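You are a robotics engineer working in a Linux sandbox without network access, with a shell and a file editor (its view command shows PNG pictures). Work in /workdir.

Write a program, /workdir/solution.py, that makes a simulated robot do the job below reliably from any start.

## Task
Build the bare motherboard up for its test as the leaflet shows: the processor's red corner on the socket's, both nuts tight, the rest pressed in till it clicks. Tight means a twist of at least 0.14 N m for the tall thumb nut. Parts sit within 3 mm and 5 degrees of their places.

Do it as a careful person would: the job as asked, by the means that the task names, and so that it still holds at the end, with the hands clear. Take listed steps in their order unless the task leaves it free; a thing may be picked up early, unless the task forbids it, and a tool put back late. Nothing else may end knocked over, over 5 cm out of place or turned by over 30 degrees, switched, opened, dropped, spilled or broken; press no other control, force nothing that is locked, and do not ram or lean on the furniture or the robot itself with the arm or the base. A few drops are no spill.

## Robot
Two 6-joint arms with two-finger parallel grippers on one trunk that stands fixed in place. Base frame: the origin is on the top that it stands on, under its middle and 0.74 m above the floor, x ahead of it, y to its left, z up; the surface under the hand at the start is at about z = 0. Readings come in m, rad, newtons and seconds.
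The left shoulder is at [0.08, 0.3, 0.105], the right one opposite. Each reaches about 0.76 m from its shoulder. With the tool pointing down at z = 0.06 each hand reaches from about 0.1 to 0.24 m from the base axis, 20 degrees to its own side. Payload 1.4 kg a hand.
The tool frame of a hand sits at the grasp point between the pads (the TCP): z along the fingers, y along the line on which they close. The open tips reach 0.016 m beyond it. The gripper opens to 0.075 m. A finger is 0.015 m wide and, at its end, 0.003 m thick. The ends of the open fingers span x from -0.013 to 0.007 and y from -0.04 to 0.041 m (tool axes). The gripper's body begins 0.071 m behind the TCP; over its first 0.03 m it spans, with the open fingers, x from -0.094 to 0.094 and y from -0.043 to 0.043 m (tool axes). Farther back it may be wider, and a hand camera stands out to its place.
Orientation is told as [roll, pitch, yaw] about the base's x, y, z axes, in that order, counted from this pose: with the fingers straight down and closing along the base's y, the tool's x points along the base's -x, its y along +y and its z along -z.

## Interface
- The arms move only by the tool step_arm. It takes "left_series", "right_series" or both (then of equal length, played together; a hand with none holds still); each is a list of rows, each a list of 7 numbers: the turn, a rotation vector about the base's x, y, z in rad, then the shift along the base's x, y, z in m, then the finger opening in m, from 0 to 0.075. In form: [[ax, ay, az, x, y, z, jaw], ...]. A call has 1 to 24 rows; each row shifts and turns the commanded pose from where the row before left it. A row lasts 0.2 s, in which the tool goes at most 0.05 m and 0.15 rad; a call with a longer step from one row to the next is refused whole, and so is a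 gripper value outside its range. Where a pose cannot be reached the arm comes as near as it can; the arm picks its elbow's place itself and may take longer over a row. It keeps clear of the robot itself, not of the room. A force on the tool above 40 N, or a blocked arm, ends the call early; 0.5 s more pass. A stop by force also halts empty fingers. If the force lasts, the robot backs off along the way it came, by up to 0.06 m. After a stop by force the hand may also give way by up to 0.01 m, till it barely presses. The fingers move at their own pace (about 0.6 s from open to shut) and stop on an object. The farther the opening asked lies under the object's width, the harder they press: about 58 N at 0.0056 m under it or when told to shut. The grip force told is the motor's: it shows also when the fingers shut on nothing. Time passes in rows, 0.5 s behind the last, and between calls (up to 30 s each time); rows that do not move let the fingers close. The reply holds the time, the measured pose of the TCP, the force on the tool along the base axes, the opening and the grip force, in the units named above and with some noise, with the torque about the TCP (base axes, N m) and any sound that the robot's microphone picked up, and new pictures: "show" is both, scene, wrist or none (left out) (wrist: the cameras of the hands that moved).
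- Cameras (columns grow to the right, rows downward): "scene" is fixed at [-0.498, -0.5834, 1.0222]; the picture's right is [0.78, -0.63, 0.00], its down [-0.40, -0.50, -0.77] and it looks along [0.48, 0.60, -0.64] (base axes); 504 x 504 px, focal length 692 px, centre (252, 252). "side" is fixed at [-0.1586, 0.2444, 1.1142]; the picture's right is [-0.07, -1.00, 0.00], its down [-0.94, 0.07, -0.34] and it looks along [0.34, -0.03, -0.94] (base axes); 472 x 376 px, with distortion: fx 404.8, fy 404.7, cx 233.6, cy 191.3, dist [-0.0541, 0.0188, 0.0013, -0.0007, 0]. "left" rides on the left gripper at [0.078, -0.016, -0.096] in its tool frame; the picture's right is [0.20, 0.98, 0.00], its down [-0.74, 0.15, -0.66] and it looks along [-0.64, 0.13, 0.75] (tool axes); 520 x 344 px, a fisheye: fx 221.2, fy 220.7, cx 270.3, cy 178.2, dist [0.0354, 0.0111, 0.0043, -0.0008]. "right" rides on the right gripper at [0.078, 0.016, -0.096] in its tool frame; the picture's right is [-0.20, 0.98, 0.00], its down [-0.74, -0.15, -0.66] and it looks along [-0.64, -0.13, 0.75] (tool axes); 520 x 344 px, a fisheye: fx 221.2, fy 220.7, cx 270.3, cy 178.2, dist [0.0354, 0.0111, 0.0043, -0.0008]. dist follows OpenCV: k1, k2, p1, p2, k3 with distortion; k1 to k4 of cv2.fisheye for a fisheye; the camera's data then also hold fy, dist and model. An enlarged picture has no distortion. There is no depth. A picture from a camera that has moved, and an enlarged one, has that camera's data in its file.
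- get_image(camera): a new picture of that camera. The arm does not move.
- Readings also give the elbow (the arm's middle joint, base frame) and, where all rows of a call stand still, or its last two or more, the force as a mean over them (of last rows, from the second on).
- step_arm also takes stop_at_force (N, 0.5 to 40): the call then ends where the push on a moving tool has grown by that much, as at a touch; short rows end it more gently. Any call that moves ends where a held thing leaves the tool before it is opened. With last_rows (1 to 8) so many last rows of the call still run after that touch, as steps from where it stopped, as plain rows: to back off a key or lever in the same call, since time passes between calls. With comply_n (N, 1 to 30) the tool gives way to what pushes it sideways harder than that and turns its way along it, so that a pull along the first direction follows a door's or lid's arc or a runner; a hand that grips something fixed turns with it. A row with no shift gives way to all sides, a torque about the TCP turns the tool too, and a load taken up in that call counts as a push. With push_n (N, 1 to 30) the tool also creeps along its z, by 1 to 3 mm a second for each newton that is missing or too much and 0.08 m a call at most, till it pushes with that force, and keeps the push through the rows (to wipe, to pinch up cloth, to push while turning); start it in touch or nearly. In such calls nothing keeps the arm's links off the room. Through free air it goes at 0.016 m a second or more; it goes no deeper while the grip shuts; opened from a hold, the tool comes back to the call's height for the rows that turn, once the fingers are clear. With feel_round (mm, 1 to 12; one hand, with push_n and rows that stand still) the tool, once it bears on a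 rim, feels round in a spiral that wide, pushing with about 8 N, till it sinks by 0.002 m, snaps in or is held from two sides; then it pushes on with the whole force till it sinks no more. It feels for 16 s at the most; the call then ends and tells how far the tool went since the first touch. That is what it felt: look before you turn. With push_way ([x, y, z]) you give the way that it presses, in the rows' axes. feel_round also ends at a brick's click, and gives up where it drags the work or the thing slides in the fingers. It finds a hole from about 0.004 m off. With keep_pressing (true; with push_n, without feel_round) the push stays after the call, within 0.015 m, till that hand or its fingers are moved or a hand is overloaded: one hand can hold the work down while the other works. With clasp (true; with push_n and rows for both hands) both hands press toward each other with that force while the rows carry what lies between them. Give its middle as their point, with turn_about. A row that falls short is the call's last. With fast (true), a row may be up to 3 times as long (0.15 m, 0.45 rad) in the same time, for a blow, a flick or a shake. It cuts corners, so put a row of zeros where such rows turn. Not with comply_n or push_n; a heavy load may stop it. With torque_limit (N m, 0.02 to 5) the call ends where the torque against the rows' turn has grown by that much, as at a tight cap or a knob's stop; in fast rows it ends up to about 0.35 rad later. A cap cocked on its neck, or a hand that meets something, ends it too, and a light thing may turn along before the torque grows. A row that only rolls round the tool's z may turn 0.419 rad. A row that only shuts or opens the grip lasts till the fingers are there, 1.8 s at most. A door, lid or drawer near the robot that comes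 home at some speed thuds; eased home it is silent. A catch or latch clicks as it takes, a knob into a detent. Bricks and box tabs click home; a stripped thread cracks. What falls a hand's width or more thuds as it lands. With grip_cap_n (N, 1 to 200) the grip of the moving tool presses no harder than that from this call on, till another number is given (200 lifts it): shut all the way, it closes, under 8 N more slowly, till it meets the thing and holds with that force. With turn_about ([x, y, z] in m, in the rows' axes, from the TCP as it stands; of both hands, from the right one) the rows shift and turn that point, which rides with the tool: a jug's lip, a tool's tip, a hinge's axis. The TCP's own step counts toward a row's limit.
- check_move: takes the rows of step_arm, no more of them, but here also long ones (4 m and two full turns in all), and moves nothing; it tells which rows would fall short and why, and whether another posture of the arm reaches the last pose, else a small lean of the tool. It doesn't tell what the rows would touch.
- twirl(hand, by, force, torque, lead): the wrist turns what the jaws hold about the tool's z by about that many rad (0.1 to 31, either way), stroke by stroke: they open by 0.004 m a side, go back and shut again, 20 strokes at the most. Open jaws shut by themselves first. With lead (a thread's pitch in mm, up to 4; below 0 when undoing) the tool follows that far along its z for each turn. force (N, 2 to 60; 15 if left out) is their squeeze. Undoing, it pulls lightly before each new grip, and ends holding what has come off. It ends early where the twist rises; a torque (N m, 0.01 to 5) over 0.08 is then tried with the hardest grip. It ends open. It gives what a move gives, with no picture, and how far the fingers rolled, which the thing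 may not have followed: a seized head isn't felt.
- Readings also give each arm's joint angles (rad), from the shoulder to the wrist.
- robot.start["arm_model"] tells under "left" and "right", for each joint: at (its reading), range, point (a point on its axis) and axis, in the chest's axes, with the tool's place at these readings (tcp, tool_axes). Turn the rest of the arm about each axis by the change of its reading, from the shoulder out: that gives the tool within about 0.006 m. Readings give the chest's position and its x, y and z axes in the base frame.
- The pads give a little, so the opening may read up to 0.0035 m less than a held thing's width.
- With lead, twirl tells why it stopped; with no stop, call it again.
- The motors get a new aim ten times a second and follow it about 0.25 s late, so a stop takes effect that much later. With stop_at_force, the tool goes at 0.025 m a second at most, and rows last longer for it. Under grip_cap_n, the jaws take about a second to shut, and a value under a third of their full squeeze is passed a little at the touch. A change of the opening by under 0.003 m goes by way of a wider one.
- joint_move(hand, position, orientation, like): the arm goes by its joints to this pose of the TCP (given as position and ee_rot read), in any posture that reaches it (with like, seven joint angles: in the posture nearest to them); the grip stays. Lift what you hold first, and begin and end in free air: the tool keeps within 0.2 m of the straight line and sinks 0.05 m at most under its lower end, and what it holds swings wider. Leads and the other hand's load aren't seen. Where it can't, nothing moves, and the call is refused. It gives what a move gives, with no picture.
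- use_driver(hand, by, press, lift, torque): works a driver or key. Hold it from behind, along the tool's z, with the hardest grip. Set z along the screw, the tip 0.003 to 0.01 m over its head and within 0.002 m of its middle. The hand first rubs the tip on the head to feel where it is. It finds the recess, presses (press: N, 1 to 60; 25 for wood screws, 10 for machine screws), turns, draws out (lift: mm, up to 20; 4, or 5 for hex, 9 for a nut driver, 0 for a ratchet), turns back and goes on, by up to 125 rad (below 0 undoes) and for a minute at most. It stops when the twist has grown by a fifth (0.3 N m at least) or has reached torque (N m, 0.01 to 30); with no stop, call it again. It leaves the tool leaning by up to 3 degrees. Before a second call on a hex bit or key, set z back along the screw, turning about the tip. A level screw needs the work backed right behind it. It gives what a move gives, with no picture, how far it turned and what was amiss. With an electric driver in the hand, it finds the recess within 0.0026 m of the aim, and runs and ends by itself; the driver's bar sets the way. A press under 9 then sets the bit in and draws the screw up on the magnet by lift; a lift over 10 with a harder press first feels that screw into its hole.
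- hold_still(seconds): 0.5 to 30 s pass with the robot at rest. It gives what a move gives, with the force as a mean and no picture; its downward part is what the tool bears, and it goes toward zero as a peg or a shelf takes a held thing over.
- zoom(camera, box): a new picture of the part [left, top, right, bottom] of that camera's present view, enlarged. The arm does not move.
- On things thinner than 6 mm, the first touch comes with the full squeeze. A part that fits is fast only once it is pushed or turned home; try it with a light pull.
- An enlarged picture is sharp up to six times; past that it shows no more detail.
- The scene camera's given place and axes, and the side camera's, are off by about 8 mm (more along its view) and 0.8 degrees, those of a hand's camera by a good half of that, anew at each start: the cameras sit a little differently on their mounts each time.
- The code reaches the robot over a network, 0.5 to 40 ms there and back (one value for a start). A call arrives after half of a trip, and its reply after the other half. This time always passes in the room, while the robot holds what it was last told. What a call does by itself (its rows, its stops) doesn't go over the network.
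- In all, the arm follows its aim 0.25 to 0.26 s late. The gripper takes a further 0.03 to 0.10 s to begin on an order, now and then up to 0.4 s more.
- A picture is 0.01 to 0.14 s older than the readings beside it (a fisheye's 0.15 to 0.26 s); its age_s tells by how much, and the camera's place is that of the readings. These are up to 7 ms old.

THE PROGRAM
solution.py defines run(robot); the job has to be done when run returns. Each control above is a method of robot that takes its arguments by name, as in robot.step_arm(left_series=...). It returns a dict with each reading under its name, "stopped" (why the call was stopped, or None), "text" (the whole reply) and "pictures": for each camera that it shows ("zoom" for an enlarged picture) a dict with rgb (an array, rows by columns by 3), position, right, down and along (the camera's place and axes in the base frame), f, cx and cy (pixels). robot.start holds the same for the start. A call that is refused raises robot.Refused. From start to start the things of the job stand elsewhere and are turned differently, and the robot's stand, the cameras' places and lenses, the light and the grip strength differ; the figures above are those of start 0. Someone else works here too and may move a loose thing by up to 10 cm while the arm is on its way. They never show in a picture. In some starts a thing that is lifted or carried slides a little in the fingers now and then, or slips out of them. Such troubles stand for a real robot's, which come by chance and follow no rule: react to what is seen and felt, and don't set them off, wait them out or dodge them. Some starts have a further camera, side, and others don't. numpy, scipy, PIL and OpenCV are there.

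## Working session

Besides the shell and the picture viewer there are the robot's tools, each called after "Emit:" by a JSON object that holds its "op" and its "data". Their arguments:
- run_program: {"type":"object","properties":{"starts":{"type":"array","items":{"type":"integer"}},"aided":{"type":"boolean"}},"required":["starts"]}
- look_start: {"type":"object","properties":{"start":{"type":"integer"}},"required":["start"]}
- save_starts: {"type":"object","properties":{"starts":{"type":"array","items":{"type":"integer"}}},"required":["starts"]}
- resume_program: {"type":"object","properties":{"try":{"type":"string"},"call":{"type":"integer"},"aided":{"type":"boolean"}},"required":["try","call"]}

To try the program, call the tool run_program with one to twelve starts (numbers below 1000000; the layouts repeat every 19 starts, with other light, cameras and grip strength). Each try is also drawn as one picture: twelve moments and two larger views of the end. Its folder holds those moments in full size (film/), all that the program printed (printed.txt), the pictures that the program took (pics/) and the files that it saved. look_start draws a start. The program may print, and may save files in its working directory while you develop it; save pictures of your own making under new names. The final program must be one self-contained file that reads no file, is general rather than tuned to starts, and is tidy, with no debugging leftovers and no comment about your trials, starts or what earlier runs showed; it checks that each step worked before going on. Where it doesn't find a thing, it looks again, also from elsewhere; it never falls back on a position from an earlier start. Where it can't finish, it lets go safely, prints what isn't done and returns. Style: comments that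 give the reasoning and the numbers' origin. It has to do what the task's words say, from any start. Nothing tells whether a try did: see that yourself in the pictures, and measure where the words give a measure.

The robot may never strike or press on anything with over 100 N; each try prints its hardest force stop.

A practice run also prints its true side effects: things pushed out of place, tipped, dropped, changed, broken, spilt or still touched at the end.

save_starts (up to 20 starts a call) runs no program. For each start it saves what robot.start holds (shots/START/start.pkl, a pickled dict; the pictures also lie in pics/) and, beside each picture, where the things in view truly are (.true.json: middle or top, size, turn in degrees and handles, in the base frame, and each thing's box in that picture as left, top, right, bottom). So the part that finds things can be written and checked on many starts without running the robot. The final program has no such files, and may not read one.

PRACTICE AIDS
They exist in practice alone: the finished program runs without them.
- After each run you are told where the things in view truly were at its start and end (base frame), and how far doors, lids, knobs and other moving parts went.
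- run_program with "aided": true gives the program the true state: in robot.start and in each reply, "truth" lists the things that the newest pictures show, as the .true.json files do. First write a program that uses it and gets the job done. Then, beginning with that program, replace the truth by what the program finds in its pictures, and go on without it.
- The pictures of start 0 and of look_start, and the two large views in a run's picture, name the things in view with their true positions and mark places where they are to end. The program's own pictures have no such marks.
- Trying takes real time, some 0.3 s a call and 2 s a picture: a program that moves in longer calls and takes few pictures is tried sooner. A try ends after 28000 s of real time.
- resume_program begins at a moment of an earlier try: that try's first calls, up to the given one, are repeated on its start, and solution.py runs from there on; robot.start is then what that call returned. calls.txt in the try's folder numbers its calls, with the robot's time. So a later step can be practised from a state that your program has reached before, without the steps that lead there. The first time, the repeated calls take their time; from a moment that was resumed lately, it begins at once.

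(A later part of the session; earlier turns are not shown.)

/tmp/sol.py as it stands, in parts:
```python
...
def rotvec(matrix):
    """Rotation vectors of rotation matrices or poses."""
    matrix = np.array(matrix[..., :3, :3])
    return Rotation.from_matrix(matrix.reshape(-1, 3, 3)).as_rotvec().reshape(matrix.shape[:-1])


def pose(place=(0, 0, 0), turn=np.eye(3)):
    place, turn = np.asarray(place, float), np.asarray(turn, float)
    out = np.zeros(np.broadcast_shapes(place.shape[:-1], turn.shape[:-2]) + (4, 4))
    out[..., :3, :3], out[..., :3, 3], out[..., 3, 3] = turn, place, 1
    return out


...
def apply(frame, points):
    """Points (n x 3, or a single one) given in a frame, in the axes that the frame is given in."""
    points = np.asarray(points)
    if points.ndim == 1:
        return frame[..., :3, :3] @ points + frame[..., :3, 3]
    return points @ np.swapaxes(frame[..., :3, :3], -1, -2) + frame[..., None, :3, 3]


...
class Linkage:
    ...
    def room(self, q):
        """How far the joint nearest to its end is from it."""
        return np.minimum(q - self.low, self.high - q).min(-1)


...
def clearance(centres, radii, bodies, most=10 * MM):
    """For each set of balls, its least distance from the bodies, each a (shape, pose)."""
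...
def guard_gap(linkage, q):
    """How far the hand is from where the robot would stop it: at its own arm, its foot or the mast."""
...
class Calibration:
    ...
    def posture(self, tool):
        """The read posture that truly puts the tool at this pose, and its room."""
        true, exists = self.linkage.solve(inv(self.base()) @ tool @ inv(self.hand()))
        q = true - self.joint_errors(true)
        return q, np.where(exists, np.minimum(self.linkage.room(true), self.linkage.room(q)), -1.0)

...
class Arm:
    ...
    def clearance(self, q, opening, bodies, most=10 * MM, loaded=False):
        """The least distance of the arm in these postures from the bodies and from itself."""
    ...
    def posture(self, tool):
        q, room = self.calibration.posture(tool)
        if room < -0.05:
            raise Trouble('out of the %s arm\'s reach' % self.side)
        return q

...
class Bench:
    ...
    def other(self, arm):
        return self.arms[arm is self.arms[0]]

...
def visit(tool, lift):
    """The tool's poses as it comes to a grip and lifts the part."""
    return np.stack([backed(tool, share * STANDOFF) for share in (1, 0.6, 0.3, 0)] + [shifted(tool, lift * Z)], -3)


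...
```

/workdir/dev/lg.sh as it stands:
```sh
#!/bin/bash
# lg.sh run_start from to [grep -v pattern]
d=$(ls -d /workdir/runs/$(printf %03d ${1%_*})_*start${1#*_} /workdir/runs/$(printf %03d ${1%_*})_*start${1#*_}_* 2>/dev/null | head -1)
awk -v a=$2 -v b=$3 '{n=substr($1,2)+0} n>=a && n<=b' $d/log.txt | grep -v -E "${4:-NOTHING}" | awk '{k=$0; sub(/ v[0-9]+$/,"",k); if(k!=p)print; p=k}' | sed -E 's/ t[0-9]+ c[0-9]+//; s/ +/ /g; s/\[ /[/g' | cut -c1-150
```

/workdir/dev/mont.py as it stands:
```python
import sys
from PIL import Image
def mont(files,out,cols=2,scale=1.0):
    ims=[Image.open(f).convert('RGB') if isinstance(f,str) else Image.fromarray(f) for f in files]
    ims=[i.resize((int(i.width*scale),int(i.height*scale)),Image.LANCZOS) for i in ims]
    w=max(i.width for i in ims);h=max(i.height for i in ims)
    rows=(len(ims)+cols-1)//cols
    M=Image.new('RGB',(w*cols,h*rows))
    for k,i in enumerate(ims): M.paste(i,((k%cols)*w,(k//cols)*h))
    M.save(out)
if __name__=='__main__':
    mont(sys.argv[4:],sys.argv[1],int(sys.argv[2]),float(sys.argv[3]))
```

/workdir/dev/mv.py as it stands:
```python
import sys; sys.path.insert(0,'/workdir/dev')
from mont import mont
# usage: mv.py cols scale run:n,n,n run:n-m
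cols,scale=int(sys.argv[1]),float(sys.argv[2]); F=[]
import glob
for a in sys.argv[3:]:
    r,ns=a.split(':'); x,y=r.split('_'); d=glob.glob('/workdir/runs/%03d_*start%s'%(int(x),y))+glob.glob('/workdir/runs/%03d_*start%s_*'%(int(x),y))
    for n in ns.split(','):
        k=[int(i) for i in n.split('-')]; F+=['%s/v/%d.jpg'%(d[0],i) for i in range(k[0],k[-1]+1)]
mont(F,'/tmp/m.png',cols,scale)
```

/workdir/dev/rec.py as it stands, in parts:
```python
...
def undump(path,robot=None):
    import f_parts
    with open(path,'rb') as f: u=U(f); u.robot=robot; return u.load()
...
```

```bash
cd /workdir/dev; cat tplan.py; cat gchk.py; cat near.py; bash lg.sh 18_32 971 1030 | head -50; cat ../src/f_parts.py
```

```text
"""planning costs of all parts in a layout"""
import sys,os; sys.path.insert(0,'/workdir/dev')
from main import *
from fake import Fake
from tposes import NAMES
from cal_parts import hyps
from pcal import truth
def bench(st):
    F=Fake(st); b=Bench(F); b.out=[]; b.log=lambda *a,**k:b.out.append(a); b.base=pose(-board_at(st)); b.unseen=[]
    for a in b.arms:
        a.calibration.told_base=b.base; a.calibration.values=a.calibration.values*0; a.q=a.RESTING; a.aim=a.linkage.tool(a.q); a.tool=a.calibration.tool(a.q)
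    f='/workdir/dev/views%d.pkl'%st
    T=[(K,F) for K,F,q,t in undump(f)[2]] if os.path.exists(f) else [(NAMES[t['name']],pose(t['at']-hyps(t)[0][0]@NAMES[t['name']].shape.middle,hyps(t)[0][0])) for t in truth(st) if t['name'] in NAMES]
    ck=sorted(glob.glob('/workdir/runs/*_start%d/ck_4_*.pkl'%st))
    if ck and not os.path.exists(f): T=[(t.kind,t.pose) for t in undump(ck[-1]).things if t.pose is not None]
    for th in b.things:
        k=next((k for k,x in enumerate(T) if x[0] is th.kind),None)
        if k is not None: th.pose=T.pop(k)[1]; th.doubt=spread(.01,.001)
    return b
if __name__=='__main__':
  for st in map(int,sys.argv[1:]):
    b=bench(st); o=[]
    for K in KINDS:
        for th,seat in zip([t for t in b.things if t.kind is K],K.seats):
            if th.pose is None: o.append(K.name[:4]+' ?'); continue
            try: c=plan_grips(b,th,seat); o.append('%s %.1f%s'%(K.name[:4],b.out[-1][2],''.join(s.how[0] for s in c[1:-1]))) if b.out[-1][2]>3 else 0
            except Trouble: o.append('%s NONE%s%s'%(K.name[:4],b.out[-1][1],(th.middle*1e3).astype(int)))
            th.pose=seat
    print(st,'; '.join(o))
from rec import *
from m_handle import *
parts=[Shape([s],50) for s in FOOT.solids]
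for a in sys.argv[1:]:
    d=rundir(a); b=undump(sorted(glob.glob(d+'/ck_4_*'))[0])
    for n,(name,kw,r) in enumerate(replies(a)):
        if name=='step_arm' and "robot's body" in r['text']:
            arm=b.arms['right_series' in kw]; T=read_pose(r,arm.side); q=arm.linkage.solve(T)[0]; c=hand_centres(T,r[arm.side+'_opening'])
            g=[[ (lambda x:(round(x.min()/MM),(HAND_BALLS[x.argmin(),:3]/MM).round().astype(int).tolist()))(p.gaps(c-arm.linkage.foot,HAND_RADII,.1)) ] for p in parts]
            print(a,n,arm.side,round(guard_gap(arm.linkage,q)/MM),*g,round(clearance(c,HAND_RADII,[(MAST,np.eye(4))],.1)/MM),(q*100).astype(int))
"""near.py run call: which modelled bodies are nearest to the moving arm after that call"""
from rec import *
from m_handle import *
import f_parts
a=sys.argv[1]; d=rundir(a); R=replies(a); names={id(v):k for k,v in vars(f_parts).items() if isinstance(v,Shape)}; names.update({id(k.shape):k.name for k in KINDS})
for n in map(int,sys.argv[2:]):
    ck=max((f for f in glob.glob(d+'/ck_*') if int(f.split('_')[-1][:-4])<=n),key=lambda f:int(f.split('_')[-1][:-4])); b=undump(ck)
    name,kw,r=R[n-1]
    for x in b.arms: x.note(r)
    arm=b.arms['right_series' in kw]; tool,j=arm.skeleton(arm.q); c=np.r_[hand_centres(tool,arm.opening),LINK_BALLS@j]; rad=np.r_[HAND_RADII,[LINK_RADIUS]*len(LINK_BALLS)]; out=[]
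    for s,F in b.bodies(arm):
        g=s.gaps(apply(inv(F),c),rad,.04); k=g.argmin()
        if g[k]<.025: out.append((round(g[k]/MM,1),names.get(id(s),'finger'),(HAND_BALLS[k,:3]/MM).round().astype(int).tolist() if k<len(HAND_BALLS) else 'link%d'%(k-len(HAND_BALLS))))
    print(n,name,arm.side,len(kw.get(arm.side+'_series',[])),'at',tool[:3,3]/MM,'z',tool[:3,2],'q',(arm.q*100).astype(int),'F',r[arm.side+'_force'],'T',r[arm.side+'_torque'],'op',arm.opening/MM,'other F',r[b.other(arm).side+'_force'],'\n   ',[(float(x),y,z) for x,y,z in sorted(out,key=lambda o:o[0])[:4]])
#971 seated? cooler 0.8 [6.2 24.2 1.9 1.2 0.2 -1.5] err [0.7 0.3 0.6] v88
#971 STEP 15 fitting the fan
#978 inspect fan 0.96 0.66 err [-0.6 -0.2 0. ] v89
#978 NO PLAN [0 0] [88 160]
#978 rough 2.57 right 332 2.64 7.5 [-0.1 -0.4 -0.1 -0.9 -0.6 -1. 0.5] 0.66
#982 take fan 0.96 [-2.3 -0.6 1.5 0.2 -0. 0.5] 11.0 err [-0.4 -0.2 0.5] v91
#985 > step_arm {} right hand out of reach, approached as far as the arm can: row 3 (row 3: the arm would meet the robot's body; short by 0.006 m and 
#985 UNSETTLED 0 [0.7 -2.1 1. 3.6 1.3 7.3]
#986 > step_arm {} right hand out of reach, approached as far as the arm can: row 1 (row 1: the arm would meet the robot's body; short by 0.009 m and 
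#986 TROUBLE fitting the fan something keeps the fingers from it
#997 inspect fan 0.94 0.64 err [-0.7 0.1 -0.2] v92
#997 NO PLAN [0 0] [88 160]
#997 rough 2.77 right 326 2.01 7.5 [0. 1. -0.2 -0.1 0.6 -0.3 0.6] 0.73
#1001 take fan 0.96 [-3. -1.1 -1.2 0.1 -0.7 0.7] 11.0 err [-0.6 -0.5 0.5] v94
#1007 > step_arm {} right hand out of reach, approached as far as the arm can: row 2 (row 2: the arm would meet the robot's body; short by 0.005 m and
#1007 UNSETTLED 0 [-3.5 5.7 -0.7 2.7 1.1 11.3]
#1008 > step_arm {} right hand out of reach, approached as far as the arm can: row 1 (row 1: the arm would meet the robot's body; short by 0.012 m and
#1008 TROUBLE fitting the fan something keeps the fingers from it
#1019 inspect fan 0.95 0.63 err [-0.2 -0. -0.3] v95
#1019 NO PLAN [0 0] [88 160]
#1019 rough 2.76 right 179 1.68 7.5 [-0.1 0.9 -0.2 0.1 0.1 0. 0.4] 0.63
#1023 take fan 0.96 [-2.7 -0.5 1.4 -0.5 -0.4 0.9] 4.0 err [-0.8 -0.4 0.6] v97
#1025 > step_arm {} right hand out of reach, approached as far as the arm can: row 2 (row 2: the arm would meet the robot's body; short by 0.003 m and
#1025 UNSETTLED 0 [3.4 -7.3 -2.6 5.1 1.4 10.9]
#1026 > step_arm {} right hand out of reach, approached as far as the arm can: row 1 (row 1: the arm would meet the robot's body; short by 0.013 m and
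#1026 TROUBLE fitting the fan something keeps the fingers from it
from e_hand import *


# ---------------------------------------------------------------------------------------------
# The parts, measured from close pictures. A part's origin is the middle of what goes into its
# socket, at the bottom; its axes are the world's once it sits as the leaflet shows.
# ---------------------------------------------------------------------------------------------

def pinch(axis, low, high, depths, cost=0.0, spins=1):
    """Grips on two opposite faces of a box (mm): from all round the closing axis, at its middle
    and near its ends, with the fingertips each of these depths in. A round part has several spins.

    Each grip is a tool pose in the part's axes, a width and a cost, which grows as the pads cover
    less of the faces."""
    middle, half = (np.add(high, low) / 2) * MM, (np.subtract(high, low) / 2) * MM
    length = np.eye(3)[np.argmax(half * (1 - axis))]
    ends = (0, 1, -1) if half @ length > 20 * MM else (0,)
    pad = np.array(list(itertools.product(np.arange(-6, 7), [0], np.arange(0.25, 16, 0.5)))) * MM
    for angle, end, depth in itertools.product(np.arange(24) * 15 * DEG, ends, depths):
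        way = rot(axis * angle) @ length
        aim = end * length * (half @ length - 9 * MM)
        entry = np.min((half + aim * np.sign(way)) / np.maximum(np.abs(way), 1e-9))
        place = aim + way * (depth * MM - entry - TIP)
        for y in (axis, -axis):
            tool = pose(place, np.c_[np.cross(y, way), y, way])
            area = 0.5 * (np.abs(apply(tool, pad)) < half).all(1).sum()
            if area > 8 and end * (way @ length) < 0.8:
                for spin in np.arange(spins) * np.pi / spins:
                    yield (turned(Z * spin) @ shifted(tool, middle), 2 * half @ axis,
                           cost + 4 / np.sqrt(area))


class Kind:
    """A sort of part. `turns` is how many turns about z leave it looking the same, `entry` how far
    above its seat (mm) it first meets its socket or studs, `drop` how far above it may be let go,
    `stands` whether it stands firmly on the table and `clicks` whether it latches in its seat.
    `holders` are its places on the mat."""

    def __init__(self, name, solids, pinches, seats, entry, turns=2, drop=0, stands=False, clicks=True,
                 holders=()):
        self.name, self.shape, self.pinches = name, Shape(solids, 0.6), pinches
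        self.seats, self.entry, self.drop = pose(np.array(seats) * MM), entry * MM, drop * MM
        self.stands, self.clicks = stands, clicks
        self.turns = turned(np.outer(np.arange(turns) * 2 * np.pi / turns, Z))
        self.holders = np.array(holders) * MM

    @cached_property
    def grips(self):
        """Tool poses, widths and costs of the grips in which only the pads touch the part."""
        tools, widths, costs = map(np.array, zip(*itertools.chain(*self.pinches)))
        part = [(self.shape, np.eye(4))]
        # Opened by 2 mm a side, all of the hand should be that far from the part.
        gap = clearance(hand_centres(tools, widths + 4 * MM), HAND_RADII, part, 2 * MM) / MM
        lever = norm(np.cross((tools @ PAD)[:, :3, 3] - self.shape.middle, tools[:, :3, 1]))
        costs = costs + lever / 0.1 + 0.5 * (2 - gap)
        return tools[gap > 0.5], widths[gap > 0.5], costs[gap > 0.5]


def heat_sink(length, width, height, fins, colour):
    solids = block(0, 0, length, width, 0, 4, colour)
    for k, y in enumerate(np.linspace(0.55 - width / 2, width / 2 - 0.55, fins)):
        solids += block(0, y, length, 1.1, 4, height, colour, share=0.15 if 0 < k < fins - 1 else 1)
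    return solids


def socket_frame():
    solids = rim(0, 0, 45.3, 45.3, 6.55, 6.5, 9, 'red')
    for way in (1, -1):
        solids += box(-26, 26, 22.65 * way, 52 * way, 0, 9, 'red')
        solids += box(22.65 * way, 26 * way, -22.65, 22.65, 0, 9, 'red')
        solids += rod(0, 44 * way, 4.8, -0.05, 9.05, 'black')
    return solids


def card(tongue, left, right, top, colour):
    return (block(0, 0, tongue, 3, 0, 8, 'gold') + box(left, right, -0.8, 0.8, 8, top, colour)
            + box(right, right + 1, -8, 8, 8, top + 4, 'metal'))


def both_ways(half_x, half_y, z0, z1, depths, costs=(0, 0)):
    return [pinch(axis, (-half_x, -half_y, z0), (half_x, half_y, z1), depths, cost)
            for axis, cost in zip((X, Y), costs)]


LONG_SINK = Kind('long heat sink', heat_sink(14, 56, 22, 19, 'purple'),
                 both_ways(7, 28, 0, 22, (7, 13), (0, 0.5))
                 + [pinch(Z, (-7, -28, 0), (7, 28, 22), (10,), 0.3)],
                 [(55, -40, 32.4)], entry=3, stands=True)
SQUARE_SINK = Kind('square heat sink', heat_sink(32, 32, 17, 11, 'gold'),
                   both_ways(16, 16, 0, 17, (6, 11)) + [pinch(Z, (-16, -16, 0), (16, 16, 17), (6, 11))],
                   [(-68, 86, 32.4)], entry=3, stands=True)
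PROCESSOR = Kind('processor',
                 block(0, 0, 38, 38, 0, 2.3, 'green') + block(0, 0, 29.7, 29.7, 2.3, 6, 'metal')
                 + prism([(-14.6, 14.6), (-14.6, 5.6), (-5.6, 14.6)], 6, 6.1, 'red'),
                 both_ways(14.85, 14.85, 2.3, 6, (3.1,)) + both_ways(14.85, 14.85, 2.3, 6, (1.5,), (4, 4))
                 + both_ways(19, 19, 0, 2.3, (1.8, 4), (1, 1)),
                 [(6, -40, 35)], entry=2.1, turns=1, stands=True, clicks=False,
                 holders=[(-115, -178, 24)])
FRAME = Kind('socket frame', socket_frame(),
             [pinch(X, (-26, -52, 0), (26, 52, 9), (4.5, 7.5))]
             + [pinch(Z, (-19, y, 0), (19, y + 28, 9), (10,)) for y in (-52, 24)],
             [(6, -40, 31.2)], entry=24.3, drop=5, stands=True, clicks=False, holders=[(-47, -268, 18.5)])
COOLER = Kind('cooler',
              block(0, 0, 30, 30, 0, 3, 'metal') + block(0, 0, 16, 104, 3, 6.1, 'metal')
              + block(0, 0, 50.3, 50, 6.1, 27.9, 'metal') + rim(0, 0, 53.4, 53.4, 1.4, 23.9, 32, 'black')
              + rod(0, 44, 5, 2.95, 6.15, 'black') + rod(0, -44, 5, 2.95, 6.15, 'black'),
              both_ways(26.7, 26.7, 23.9, 32, (9,)),
              [(6, -40, 40.6)], entry=12, stands=True, clicks=False, holders=[(30, -268, 12)])
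NUT = Kind('thumb nut',
           rod(0, 0, 9.3, 0, 26.1, 'gold') + rod(0, 0, 18.1, 26.1, 37, 'gold')
           + rod(0, 0, 4.6, -0.05, 37.05, 'black'),
           [pinch(X, (-9, -2, 26.1), (9, 2, 37), (9,), spins=6),
            pinch(X, (-4.6, -2, 0), (4.6, 2, 20), (6, 10), 0.2, spins=6)],
           [(6, 4, 50.5), (6, -84, 50.5)],  # where its thread begins to bear
           entry=5, turns=12, clicks=False)
FAN = Kind('fan',
           prism([(a * x, b * y) for a in (1, -1) for b in (1, -1)
                  for x, y in ((25, 22), (24.6, 23.5), (23.5, 24.6), (22, 25))], 0, 15, 'black')
           + rod(0, 0, 47.2, 14, 15.05, 'black') + rod(0, 0, 14.8, 14, 15.1, 'white', share=0),
           both_ways(25, 25, 0, 15, (5.5, 9)), [(6, -40, 68.5)], entry=4, turns=4, stands=True)
MEMORY = Kind('memory stick',
              block(0, 0, 1.6, 133, 0, 8.5, 'green') + block(0, 0, 5.2, 133, 8.5, 34, 'metal')
              + box(-2.65, 2.65, -60.3, -8.4, 14.5, 27.3, 'red')
              + box(-2.5, 2.5, -66, -47.3, 33, 34.05, 'red'),
              [pinch(X, (-2.6, -50, 8.5), (2.6, 50, 34), (9, 15)),
               pinch(Z, (-2.6, -50, 0), (2.6, 50, 34), (4.6,), 1)],
              [(-52, -40, 32.8), (-75, -40, 32.8)], entry=6.2, turns=1,
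              holders=[(97, -245, 14), (139, -245, 14)])
BOOT_STICK = Kind('boot stick',
                  block(0, 0, 4.6, 12, 0, 11.5, 'metal') + block(0, 0, 7.9, 17, 11.5, 44, 'gold', fillet=1.5),
                  both_ways(4, 8.5, 26, 44, (6.5, 12), (0, 0.1)) + both_ways(4, 8.5, 11.5, 24, (6.5,)),
                  [(-22, 36, 32)], entry=7, holders=[(115.3, 172.3, 13)])
BUTTON = Kind('start button',
              block(0, 0, 5, 8, 0, 11.6, 'black') + block(0, 0, 15, 15, 11.6, 23.6, 'white', fillet=1)
              + rod(0, 0, 10, 23.6, 26, 'red'),
              both_ways(7.5, 7.5, 11.6, 23.6, (6, 10)) + both_ways(2.5, 4, 0, 9, (7,), (0.3, 0.5)),
              [(-18, 101, 32)], entry=7)
BUZZER = Kind('buzzer',
              block(0, 0, 2.7, 10, 0, 13.9, 'black') + rod(0, 0, 13, 13.9, 24, 'black')
              + rod(0, 0, 2.5, 23, 24.05, 'metal'),
              [pinch(X, (-6.5, -2, 13.9), (6.5, 2, 24), (6, 9), spins=6),
               pinch(X, (-1.35, -5, 0), (1.35, 5, 10), (6, 9), 0.2),
               pinch(Y, (-1.35, -5, 0), (1.35, 5, 10), (5, 9), 0.4)],
              [(-78, 50, 32)], entry=7)
GRAPHICS_CARD = Kind('graphics card',
                     card(84, -52.2, 80.2, 63.7, 'red') + box(-42, 50, 0.8, 11.5, 13.9, 59.4, 'black')
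                     + box(62, 80.2, 0.8, 6, 23.5, 51.7, 'blue')
                     + sum((block(x, -1.3, 12.3, 1, 35.4, 47.8, 'black') for x in (-38, -18, 26, 46)), []),
                     [pinch(Y, (-42, -0.8, 13.9), (50, 11.5, 59.4), (9,)),
                      pinch(Z, (-42, 0.8, 13.9), (50, 11.5, 59.4), (8.5,)),
                      pinch(Z, (-42, -1.5, 0), (42, 1.5, 63.7), (5, 9), 0.2),
                      pinch(Z, (76, -8, 8), (81.2, 8, 67.7), (7, 12), 0.2)],
                     [(12, 62, 34)], entry=8, turns=1)
NETWORK_CARD = Kind('network card',
                    card(21, -30, 46, 52, 'green') + box(-16, 0, 0.8, 2.5, 23.8, 38, 'black')
                    + box(6, 18, 0.8, 4.1, 21.8, 36, 'black') + box(28, 46, 0.8, 7.1, 19.8, 36, 'metal'),
                    [pinch(Y, (-30, -0.8, 38), (42, 0.8, 52), (8, 11.5)),
                     pinch(Y, (-30, -0.8, 8), (-12, 0.8, 36), (10,)),
                     pinch(Z, (-30, -1.5, 8), (-13, 1.5, 52), (3, 6), 0.2),
                     pinch(Z, (-10, -1.5, 0), (10, 1.5, 52), (4, 7), 0.2),
                     pinch(Z, (14, -1.5, 8), (42, 1.5, 52), (4, 6.5), 0.2),
                     pinch(Z, (42, -8, 8), (47, 8, 56), (7, 12), 0.2),
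                     pinch(X, (28, 0.8, 19.8), (47, 7.1, 36), (5,), 0.5)],
                    [(46, 100, 34)], entry=8, turns=1)

# The leaflet's steps 2 to 10, in their order.
KINDS = [LONG_SINK, SQUARE_SINK, PROCESSOR, FRAME, COOLER, NUT, FAN, MEMORY, BOOT_STICK, BUTTON,
         BUZZER, GRAPHICS_CARD, NETWORK_CARD]
```

```bash
cd /workdir; ls runs/018_start32 | head -40; ls runs/018_start32/film
```

```text
calls.txt
ck_0_0.pkl
ck_10_454.pkl
ck_11_552.pkl
ck_12_591.pkl
ck_13_691.pkl
ck_14_947.pkl
ck_15_971.pkl
ck_16_1169.pkl
ck_17_1206.pkl
ck_18_1249.pkl
ck_19_1293.pkl
ck_1_16.pkl
ck_20_1336.pkl
ck_21_1399.pkl
ck_22_1470.pkl
ck_2_46.pkl
ck_3_78.pkl
ck_4_149.pkl
ck_5_204.pkl
ck_6_266.pkl
ck_7_308.pkl
ck_8_362.pkl
ck_9_412.pkl
film
film.png
log.txt
pics
printed.txt
replies.pkl
solution.py
v
00_0s.png
01_48s.png
02_99s.png
03_164s.png
04_292s.png
05_446s.png
06_735s.png
07_907s.png
08_1120s.png
09_1378s.png
10_1700s.png
11_2043s.png
```

```bash
cd /workdir/dev; cat > t32.py <<'E'
from main import *
b=undump('/workdir/runs/018_start32/ck_15_971.pkl'); fan=[t for t in b.things if t.kind is FAN][0]
print('fan base',apply(inv(b.base),fan.middle)/MM, rotvec(fan.pose)/DEG)
for t in b.things: print(t.name,(apply(inv(b.base),t.middle)/MM).astype(int))
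tools,widths,own=FAN.grips
for arm in b.arms:
    at=fan.pose@tools; q,room=arm.calibration.posture(visit(at,STANDOFF)); g=guard_gap(arm.linkage,q).min(1); room=room.min(1)
    bodies = b.bodies(fan,*b.arms) + b.other(arm).bodies(arm.RESTING)
    gaps=arm.clearance(q,widths[:,None]+SLACK,bodies,8*MM).min(1)
    gaps2=arm.clearance(q,widths[:,None]+SLACK,b.bodies(fan,*b.arms),8*MM).min(1)
    for k in np.flatnonzero((room>0)&(at[:,2,2]<-.3)): print(arm.side,k,at[k,:3,2],'room %.2f guard %.0f gap %.1f %.1f'%(room[k],g[k]/MM,gaps[k]/MM,gaps2[k]/MM),(q[k,3]*100).astype(int))
E
python3 t32.py; python3 mv.py 2 1 18_32:89,91
```

```text
fan base [ 146.1 -341.6    7.6] [ -0.4   0.  -82.2]
long heat sink [383 -64  43]
square heat sink [260  60  40]
processor [335 -64  37]
socket frame [334 -64  35]
cooler [335 -65  56]
thumb nut [334 -20  64]
thumb nut [ 335 -108   64]
fan [ 146 -341    7]
memory stick [ 426 -269   31]
memory stick [ 468 -269   31]
boot stick [443 147  35]
start button [267 135  25]
buzzer [205 310  21]
graphics card [458 342  17]
network card [353 233  17]
left 264 [ 0.1 -0.9 -0.5] room 0.87 guard 151 gap -45.0 -28.4 [-144   81  116    7   -1    9]
left 266 [ 0.1 -0.9 -0.5] room 0.85 guard 153 gap -46.3 -28.3 [-144   83  114    8   -1    9]
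left 268 [ 0.1 -0.9 -0.5] room 0.96 guard 140 gap -46.4 -28.3 [-144   77  124    3   -1    9]
left 270 [ 0.1 -0.9 -0.5] room 0.94 guard 143 gap -47.9 -28.4 [-144   79  123    3   -1    9]
left 272 [ 0.1 -0.7 -0.7] room 0.24 guard 144 gap -46.7 -28.3 [-144  101   60   70    0    9]
left 274 [ 0.1 -0.7 -0.7] room 0.21 guard 144 gap -47.1 -28.3 [-144  103   57   70    0    9]
left 280 [ 0.1 -0.7 -0.7] room 0.44 guard 147 gap -46.9 -28.4 [-144   92   77   61    0    9]
left 282 [ 0.1 -0.7 -0.7] room 0.42 guard 147 gap -47.7 -28.3 [-144   94   76   62    0    9]
right 141 [-0.9 -0.1 -0.5] room 0.02 guard 16 gap -45.4 -45.4 [ -8  68 186 160  16  -7]
right 143 [-0.9 -0.1 -0.5] room 0.03 guard 14 gap -47.2 -47.2 [ -8  68 187 159  16  -7]
right 147 [-0.9 -0.1 -0.5] room 0.01 guard 21 gap -45.4 -45.4 [ -7  71 181 161  15  -7]
right 149 [-0.7 -0.1 -0.7] room 0.14 guard 8 gap -15.9 -15.9 [-10  40 200 148  14 -13]
right 151 [-0.7 -0.1 -0.7] room 0.15 guard 8 gap -18.3 -18.3 [-10  40 201 146  14 -13]
right 153 [-0.7 -0.1 -0.7] room 0.11 guard 16 gap -16.0 -16.0 [ -9  45 192 151  13 -12]
right 155 [-0.7 -0.1 -0.7] room 0.13 guard 15 gap -18.4 -18.4 [ -9  45 194 149  13 -12]
right 157 [-0.7 -0.1 -0.7] room 0.16 guard 1 gap -15.8 -15.8 [-12  36 207 145  15 -14]
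right 159 [-0.7 -0.1 -0.7] room 0.17 guard 1 gap -18.3 -18.3 [-12  36 208 144  15 -14]
right 161 [-0.5 -0.1 -0.9] room 0.22 guard -2 gap -1.5 -1.5 [-14  11 213 138  11 -20]
right 163 [-0.5 -0.1 -0.9] room 0.24 guard -3 gap -4.5 -4.5 [-14  11 214 136  11 -20]
right 165 [-0.5 -0.1 -0.9] room 0.22 guard 8 gap -1.6 -1.6 [-12  16 206 139  10 -18]
right 167 [-0.5 -0.1 -0.9] room 0.23 guard 7 gap -4.6 -4.6 [-12  17 208 137  10 -18]
right 169 [-0.5 -0.1 -0.9] room 0.22 guard -10 gap -2.8 -2.8 [-16   5 219 137  12 -22]
right 171 [-0.5 -0.1 -0.9] room 0.24 guard -11 gap -5.8 -5.8 [-16   6 220 135  12 -22]
right 173 [-0.3 -0.  -1. ] room 0.28 guard -9 gap -12.3 -12.3 [-20 -19 225 131   6 -29]
right 175 [-0.3 -0.  -1. ] room 0.30 guard -9 gap -15.7 -15.7 [-20 -19 226 129   6 -29]
right 177 [-0.3 -0.  -1. ] room 0.30 guard -3 gap -12.4 -12.4 [-17 -13 220 130   5 -26]
right 179 [-0.3 -0.  -1. ] room 0.31 guard -3 gap -15.8 -15.8 [-17 -12 221 128   5 -26]
right 181 [-0.3 -0.  -1. ] room 0.26 guard -13 gap -12.3 -12.3 [-24 -26 230 133   7 -32]
right 183 [-0.3 -0.  -1. ] room 0.28 guard -13 gap -15.6 -15.6 [-24 -26 231 131   7 -32]
right 184 [-0. -0. -1.] room 0.01 guard -62 gap -53.1 -53.1 [-100  -93  247  155    0  204]
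right 185 [-0. -0. -1.] room 0.31 guard -13 gap -30.9 -30.9 [-32 -52 235 128  -1 -42]
right 186 [-0. -0. -1.] room 0.01 guard -61 gap -53.1 -53.1 [-100  -93  248  154    0  203]
right 187 [-0. -0. -1.] room 0.33 guard -14 gap -34.4 -34.4 [-32 -52 237 126  -1 -42]
right 189 [-0. -0. -1.] room 0.35 guard -15 gap -31.0 -31.0 [-27 -45 232 124  -1 -37]
right 191 [-0. -0. -1.] room 0.37 guard -17 gap -34.5 -34.5 [-27 -44 233 122  -1 -37]
right 192 [-0. -0. -1.] room 0.05 guard -50 gap -51.8 -51.8 [-126  -96  247  157    0  177]
right 193 [-0. -0. -1.] room 0.27 guard -14 gap -30.8 -30.8 [-38 -60 238 133  -1 -48]
right 194 [-0. -0. -1.] room 0.07 guard -50 gap -51.8 -51.8 [-127  -96  248  156    0  176]
right 195 [-0. -0. -1.] room 0.29 guard -13 gap -33.4 -33.4 [-38 -60 240 131  -1 -48]
right 196 [ 0.3  0.  -1. ] room 0.07 guard -51 gap -53.0 -53.0 [-181  -89  253  154  -25  121]
right 197 [ 0.3  0.  -1. ] room 0.27 guard -22 gap -25.9 -25.9 [-58 -84 244 132 -18 -66]
right 198 [ 0.3  0.  -1. ] room 0.09 guard -50 gap -52.9 -52.9 [-180  -89  254  153  -25  122]
right 199 [ 0.3  0.  -1. ] room 0.29 guard -22 gap -26.4 -26.4 [-57 -84 245 130 -18 -66]
right 200 [ 0.3  0.  -1. ] room 0.08 guard -58 gap -53.1 -53.1 [-153  -95  254  152  -27  150]
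right 201 [ 0.3  0.  -1. ] room 0.34 guard -14 gap -35.0 -35.0 [-47 -77 242 124 -16 -56]
right 202 [ 0.3  0.  -1. ] room 0.10 guard -55 gap -53.1 -53.1 [-152  -95  255  151  -27  151]
right 203 [ 0.3  0.  -1. ] room 0.35 guard -15 gap -35.5 -35.5 [-46 -77 244 123 -16 -55]
right 204 [ 0.3  0.  -1. ] room 0.07 guard -39 gap -52.6 -52.6 [-204  -82  251  153  -23   98]
right 205 [ 0.3  0.  -1. ] room 0.20 guard -35 gap -30.1 -30.1 [-72 -90 245 139 -20 -80]
right 206 [ 0.3  0.  -1. ] room 0.09 guard -38 gap -52.3 -52.3 [-203  -82  253  152  -23   99]
right 207 [ 0.3  0.  -1. ] room 0.22 guard -36 gap -29.4 -29.4 [-71 -90 246 137 -20 -79]
right 208 [ 0.5  0.1 -0.9] room 0.11 guard -43 gap -52.0 -52.0 [-229  -52  256  145  -35   67]
right 209 [ 0.5  0.1 -0.9] room 0.08 guard -42 gap -41.8 -41.8 [-116 -100  248  146  -50 -123]
right 210 [ 0.5  0.1 -0.9] room 0.13 guard -42 gap -51.4 -51.4 [-228  -52  257  143  -35   69]
right 211 [ 0.5  0.1 -0.9] room 0.10 guard -41 gap -40.4 -40.4 [-113 -100  250  144  -50 -120]
right 212 [ 0.5  0.1 -0.9] room 0.10 guard -41 gap -51.7 -51.7 [-215  -62  259  146  -40   82]
right 213 [ 0.5  0.1 -0.9] room 0.19 guard -29 gap -28.6 -28.6 [ -92 -101  249  135  -46  -97]
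right 214 [ 0.5  0.1 -0.9] room 0.12 guard -43 gap -49.7 -49.7 [-213  -62  260  145  -41   84]
right 215 [ 0.5  0.1 -0.9] room 0.21 guard -28 gap -27.2 -27.2 [ -90 -101  251  133  -45  -94]
right 216 [ 0.5  0.1 -0.9] room 0.10 guard -52 gap -52.9 -52.9 [-240  -43  252  143  -31   57]
right 218 [ 0.5  0.1 -0.9] room 0.11 guard -49 gap -53.0 -53.0 [-239  -43  253  141  -31   58]
right 219 [ 0.5  0.1 -0.9] room 0.01 guard -53 gap -47.3 -47.3 [-141  -95  249  155  -52 -151]
right 220 [ 0.7  0.1 -0.7] room 0.00 guard -53 gap -51.4 -51.4 [-249   -6  253  132  -37   41]
right 222 [ 0.7  0.1 -0.7] room 0.01 guard -53 gap -50.5 -50.5 [-248   -6  254  130  -38   42]
right 224 [ 0.7  0.1 -0.7] room 0.06 guard -49 gap -45.2 -45.2 [-241  -13  258  131  -43   48]
right 226 [ 0.7  0.1 -0.7] room 0.07 guard -50 gap -42.8 -42.8 [-240  -13  260  129  -44   49]
right 265 [ 0.1 -0.9 -0.5] room 0.29 guard -35 gap -32.7 -32.7 [122  43 237 129  36 -23]
right 267 [ 0.1 -0.9 -0.5] room 0.30 guard -38 gap -34.4 -34.4 [121  43 238 127  37 -24]
right 269 [ 0.1 -0.9 -0.5] room 0.28 guard -27 gap -35.3 -35.3 [126  46 232 131  33 -21]
right 271 [ 0.1 -0.9 -0.5] room 0.29 guard -30 gap -37.0 -37.0 [125  47 233 129  34 -21]
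right 273 [ 0.1 -0.7 -0.7] room 0.25 guard -43 gap -28.0 -28.0 [113   3 246 130  34 -40]
right 275 [ 0.1 -0.7 -0.7] room 0.26 guard -44 gap -27.3 -27.3 [112   3 247 129  35 -40]
right 277 [ 0.1 -0.7 -0.7] room 0.25 guard -46 gap -25.7 -25.7 [106  -2 252 129  39 -46]
right 279 [ 0.1 -0.7 -0.7] room 0.27 guard -46 gap -25.7 -25.7 [104  -2 253 127  40 -47]
right 281 [ 0.1 -0.7 -0.7] room 0.24 guard -36 gap -27.8 -27.8 [119   8 241 132  30 -35]
right 283 [ 0.1 -0.7 -0.7] room 0.26 guard -35 gap -28.3 -28.3 [118   9 242 130  31 -35]
right 284 [ 0.1 -0.5 -0.9] room 0.06 guard -48 gap -28.4 -28.4 [ 11 -87 247 150  49 158]
right 285 [ 0.1 -0.5 -0.9] room 0.18 guard -46 gap -28.5 -28.5 [ 95 -38 251 138  30 -64]
right 286 [ 0.1 -0.5 -0.9] room 0.08 guard -47 gap -27.9 -27.9 [  9 -87 248 147  49 155]
right 287 [ 0.1 -0.5 -0.9] room 0.20 guard -44 gap -27.5 -27.5 [ 94 -37 252 136  31 -65]
right 288 [ 0.1 -0.5 -0.9] room 0.14 guard -39 gap -23.5 -23.5 [-11 -91 248 140  48 131]
right 289 [ 0.1 -0.5 -0.9] room 0.17 guard -41 gap -26.0 -26.0 [ 84 -46 254 139  35 -75]
right 290 [ 0.1 -0.5 -0.9] room 0.16 guard -38 gap -23.0 -23.0 [-13 -92 249 138  48 129]
right 291 [ 0.1 -0.5 -0.9] room 0.19 guard -39 gap -25.7 -25.7 [ 82 -46 255 137  35 -77]
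right 293 [ 0.1 -0.5 -0.9] room 0.19 guard -48 gap -28.4 -28.4 [105 -30 247 137  26 -55]
right 294 [ 0.1 -0.5 -0.9] room 0.02 guard -48 gap -28.3 -28.3 [ 32 -81 247 155  48 181]
right 295 [ 0.1 -0.5 -0.9] room 0.21 guard -46 gap -28.1 -28.1 [104 -30 248 135  26 -56]
right 296 [ 0.  -0.3 -1. ] room 0.24 guard -31 gap -19.5 -19.5 [-50 -83 243 134  19  94]
right 297 [ 0.  -0.3 -1. ] room 0.14 guard -39 gap -28.3 -28.3 [  59  -72  250  146   20 -105]
right 298 [ 0.  -0.3 -1. ] room 0.26 guard -31 gap -19.0 -19.0 [-51 -83 245 133  19  94]
right 299 [ 0.  -0.3 -1. ] room 0.15 guard -39 gap -28.4 -28.4 [  59  -72  251  144   20 -106]
right 300 [ 0.  -0.3 -1. ] room 0.31 guard -18 gap -9.4 -9.4 [-63 -79 242 128  17  81]
right 301 [ 0.  -0.3 -1. ] room 0.14 guard -40 gap -28.4 -28.4 [  40  -78  251  146   22 -125]
right 302 [ 0.  -0.3 -1. ] room 0.32 guard -18 gap -8.7 -8.7 [-64 -78 244 126  16  80]
right 303 [ 0.  -0.3 -1. ] room 0.16 guard -39 gap -28.4 -28.4 [  39  -78  253  144   22 -126]
right 304 [ 0.  -0.3 -1. ] room 0.18 guard -42 gap -26.5 -26.5 [-33 -87 244 141  21 112]
right 305 [ 0.  -0.3 -1. ] room 0.15 guard -48 gap -28.4 -28.4 [ 76 -65 248 145  17 -89]
right 306 [ 0.  -0.3 -1. ] room 0.20 guard -42 gap -26.2 -26.2 [-34 -87 245 139  21 111]
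right 307 [ 0.  -0.3 -1. ] room 0.16 guard -48 gap -28.4 -28.4 [ 75 -65 249 143  17 -89]
right 308 [-0. -0. -1.] room 0.30 guard -9 gap -4.5 -4.5 [-83 -57 237 130  -1  63]
right 309 [-0. -0. -1.] room 0.12 guard -39 gap -27.3 -27.3 [  -1  -84  245  150   -1 -168]
right 310 [-0. -0. -1.] room 0.32 guard -9 gap -4.6 -4.6 [-83 -56 238 128  -1  63]
right 311 [-0. -0. -1.] room 0.13 guard -38 gap -27.3 -27.3 [  -1  -84  247  149   -1 -168]
right 312 [-0. -0. -1.] room 0.34 guard 5 gap -9.8 -9.8 [-90 -50 234 126  -1  56]
right 313 [-0. -0. -1.] room 0.13 guard -45 gap -28.6 -28.6 [ -22  -81  245  148    0 -189]
right 314 [-0. -0. -1.] room 0.35 guard 5 gap -9.8 -9.8 [-90 -49 235 124  -1  56]
right 315 [-0. -0. -1.] room 0.13 guard -45 gap -28.7 -28.7 [ -22  -81  246  146    0 -189]
right 316 [-0. -0. -1.] room 0.26 guard -24 gap -15.3 -15.3 [-75 -63 240 134  -1  71]
right 317 [-0. -0. -1.] room 0.11 guard -35 gap -28.4 -28.4 [  20  -84  245  150   -2 -146]
right 318 [-0. -0. -1.] room 0.28 guard -23 gap -15.3 -15.3 [-75 -63 241 132  -1  71]
right 319 [-0. -0. -1.] room 0.13 guard -35 gap -28.5 -28.5 [  20  -84  247  149   -2 -146]
right 320 [-0.   0.3 -1. ] room 0.28 guard 8 gap -11.6 -11.6 [-100  -25  228  131  -12   45]
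right 322 [-0.   0.3 -1. ] room 0.30 guard 7 gap -12.3 -12.3 [-99 -24 229 129 -12  46]
right 324 [-0.   0.3 -1. ] room 0.30 guard 11 gap -10.1 -10.1 [-104  -18  223  129  -11   42]
right 326 [-0.   0.3 -1. ] room 0.31 guard 11 gap -11.0 -11.0 [-103  -18  224  128  -11   42]
right 328 [-0.   0.3 -1. ] room 0.26 guard -7 gap -10.6 -10.6 [-95 -31 232 132 -13  50]
right 330 [-0.   0.3 -1. ] room 0.28 guard -8 gap -10.3 -10.3 [-95 -31 233 131 -13  50]
right 332 [-0.1  0.5 -0.9] room 0.23 guard 9 gap -11.2 -11.2 [-109    6  216  136  -18   34]
right 334 [-0.1  0.5 -0.9] room 0.25 guard 9 gap -11.8 -11.8 [-108    6  218  135  -18   34]
right 336 [-0.1  0.5 -0.9] room 0.23 guard 16 gap -13.3 -13.3 [-111   11  210  137  -17   32]
right 338 [-0.1  0.5 -0.9] room 0.24 guard 15 gap -13.9 -13.9 [-111   11  212  136  -17   32]
right 340 [-0.1  0.5 -0.9] room 0.23 guard 5 gap -9.2 -9.2 [-106    0  222  136  -20   37]
right 342 [-0.1  0.5 -0.9] room 0.25 guard 4 gap -9.8 -9.8 [-105    0  224  134  -20   37]
right 344 [-0.1  0.7 -0.7] room 0.16 guard 16 gap -22.0 -22.0 [-114   36  204  145  -22   25]
right 346 [-0.1  0.7 -0.7] room 0.17 guard 16 gap -22.5 -22.5 [-113   36  205  144  -22   26]
right 348 [-0.1  0.7 -0.7] room 0.14 guard 22 gap -23.3 -23.3 [-116   40  197  148  -21   24]
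right 350 [-0.1  0.7 -0.7] room 0.15 guard 21 gap -23.8 -23.8 [-115   40  199  146  -21   24]
right 352 [-0.1  0.7 -0.7] room 0.18 guard 10 gap -20.9 -20.9 [-112   31  211  142  -24   27]
right 354 [-0.1  0.7 -0.7] room 0.19 guard 9 gap -21.4 -21.4 [-111   31  212  141  -24   27]
right 356 [-0.1  0.9 -0.5] room 0.06 guard 20 gap -34.5 -34.5 [-117   64  191  157  -25   18]
right 358 [-0.1  0.9 -0.5] room 0.07 guard 18 gap -34.7 -34.7 [-117   64  192  156  -25   18]
right 360 [-0.1  0.9 -0.5] room 0.03 guard 26 gap -36.3 -36.3 [-118   67  185  159  -23   17]
right 362 [-0.1  0.9 -0.5] room 0.04 guard 24 gap -36.5 -36.5 [-118   67  187  158  -24   17]
```

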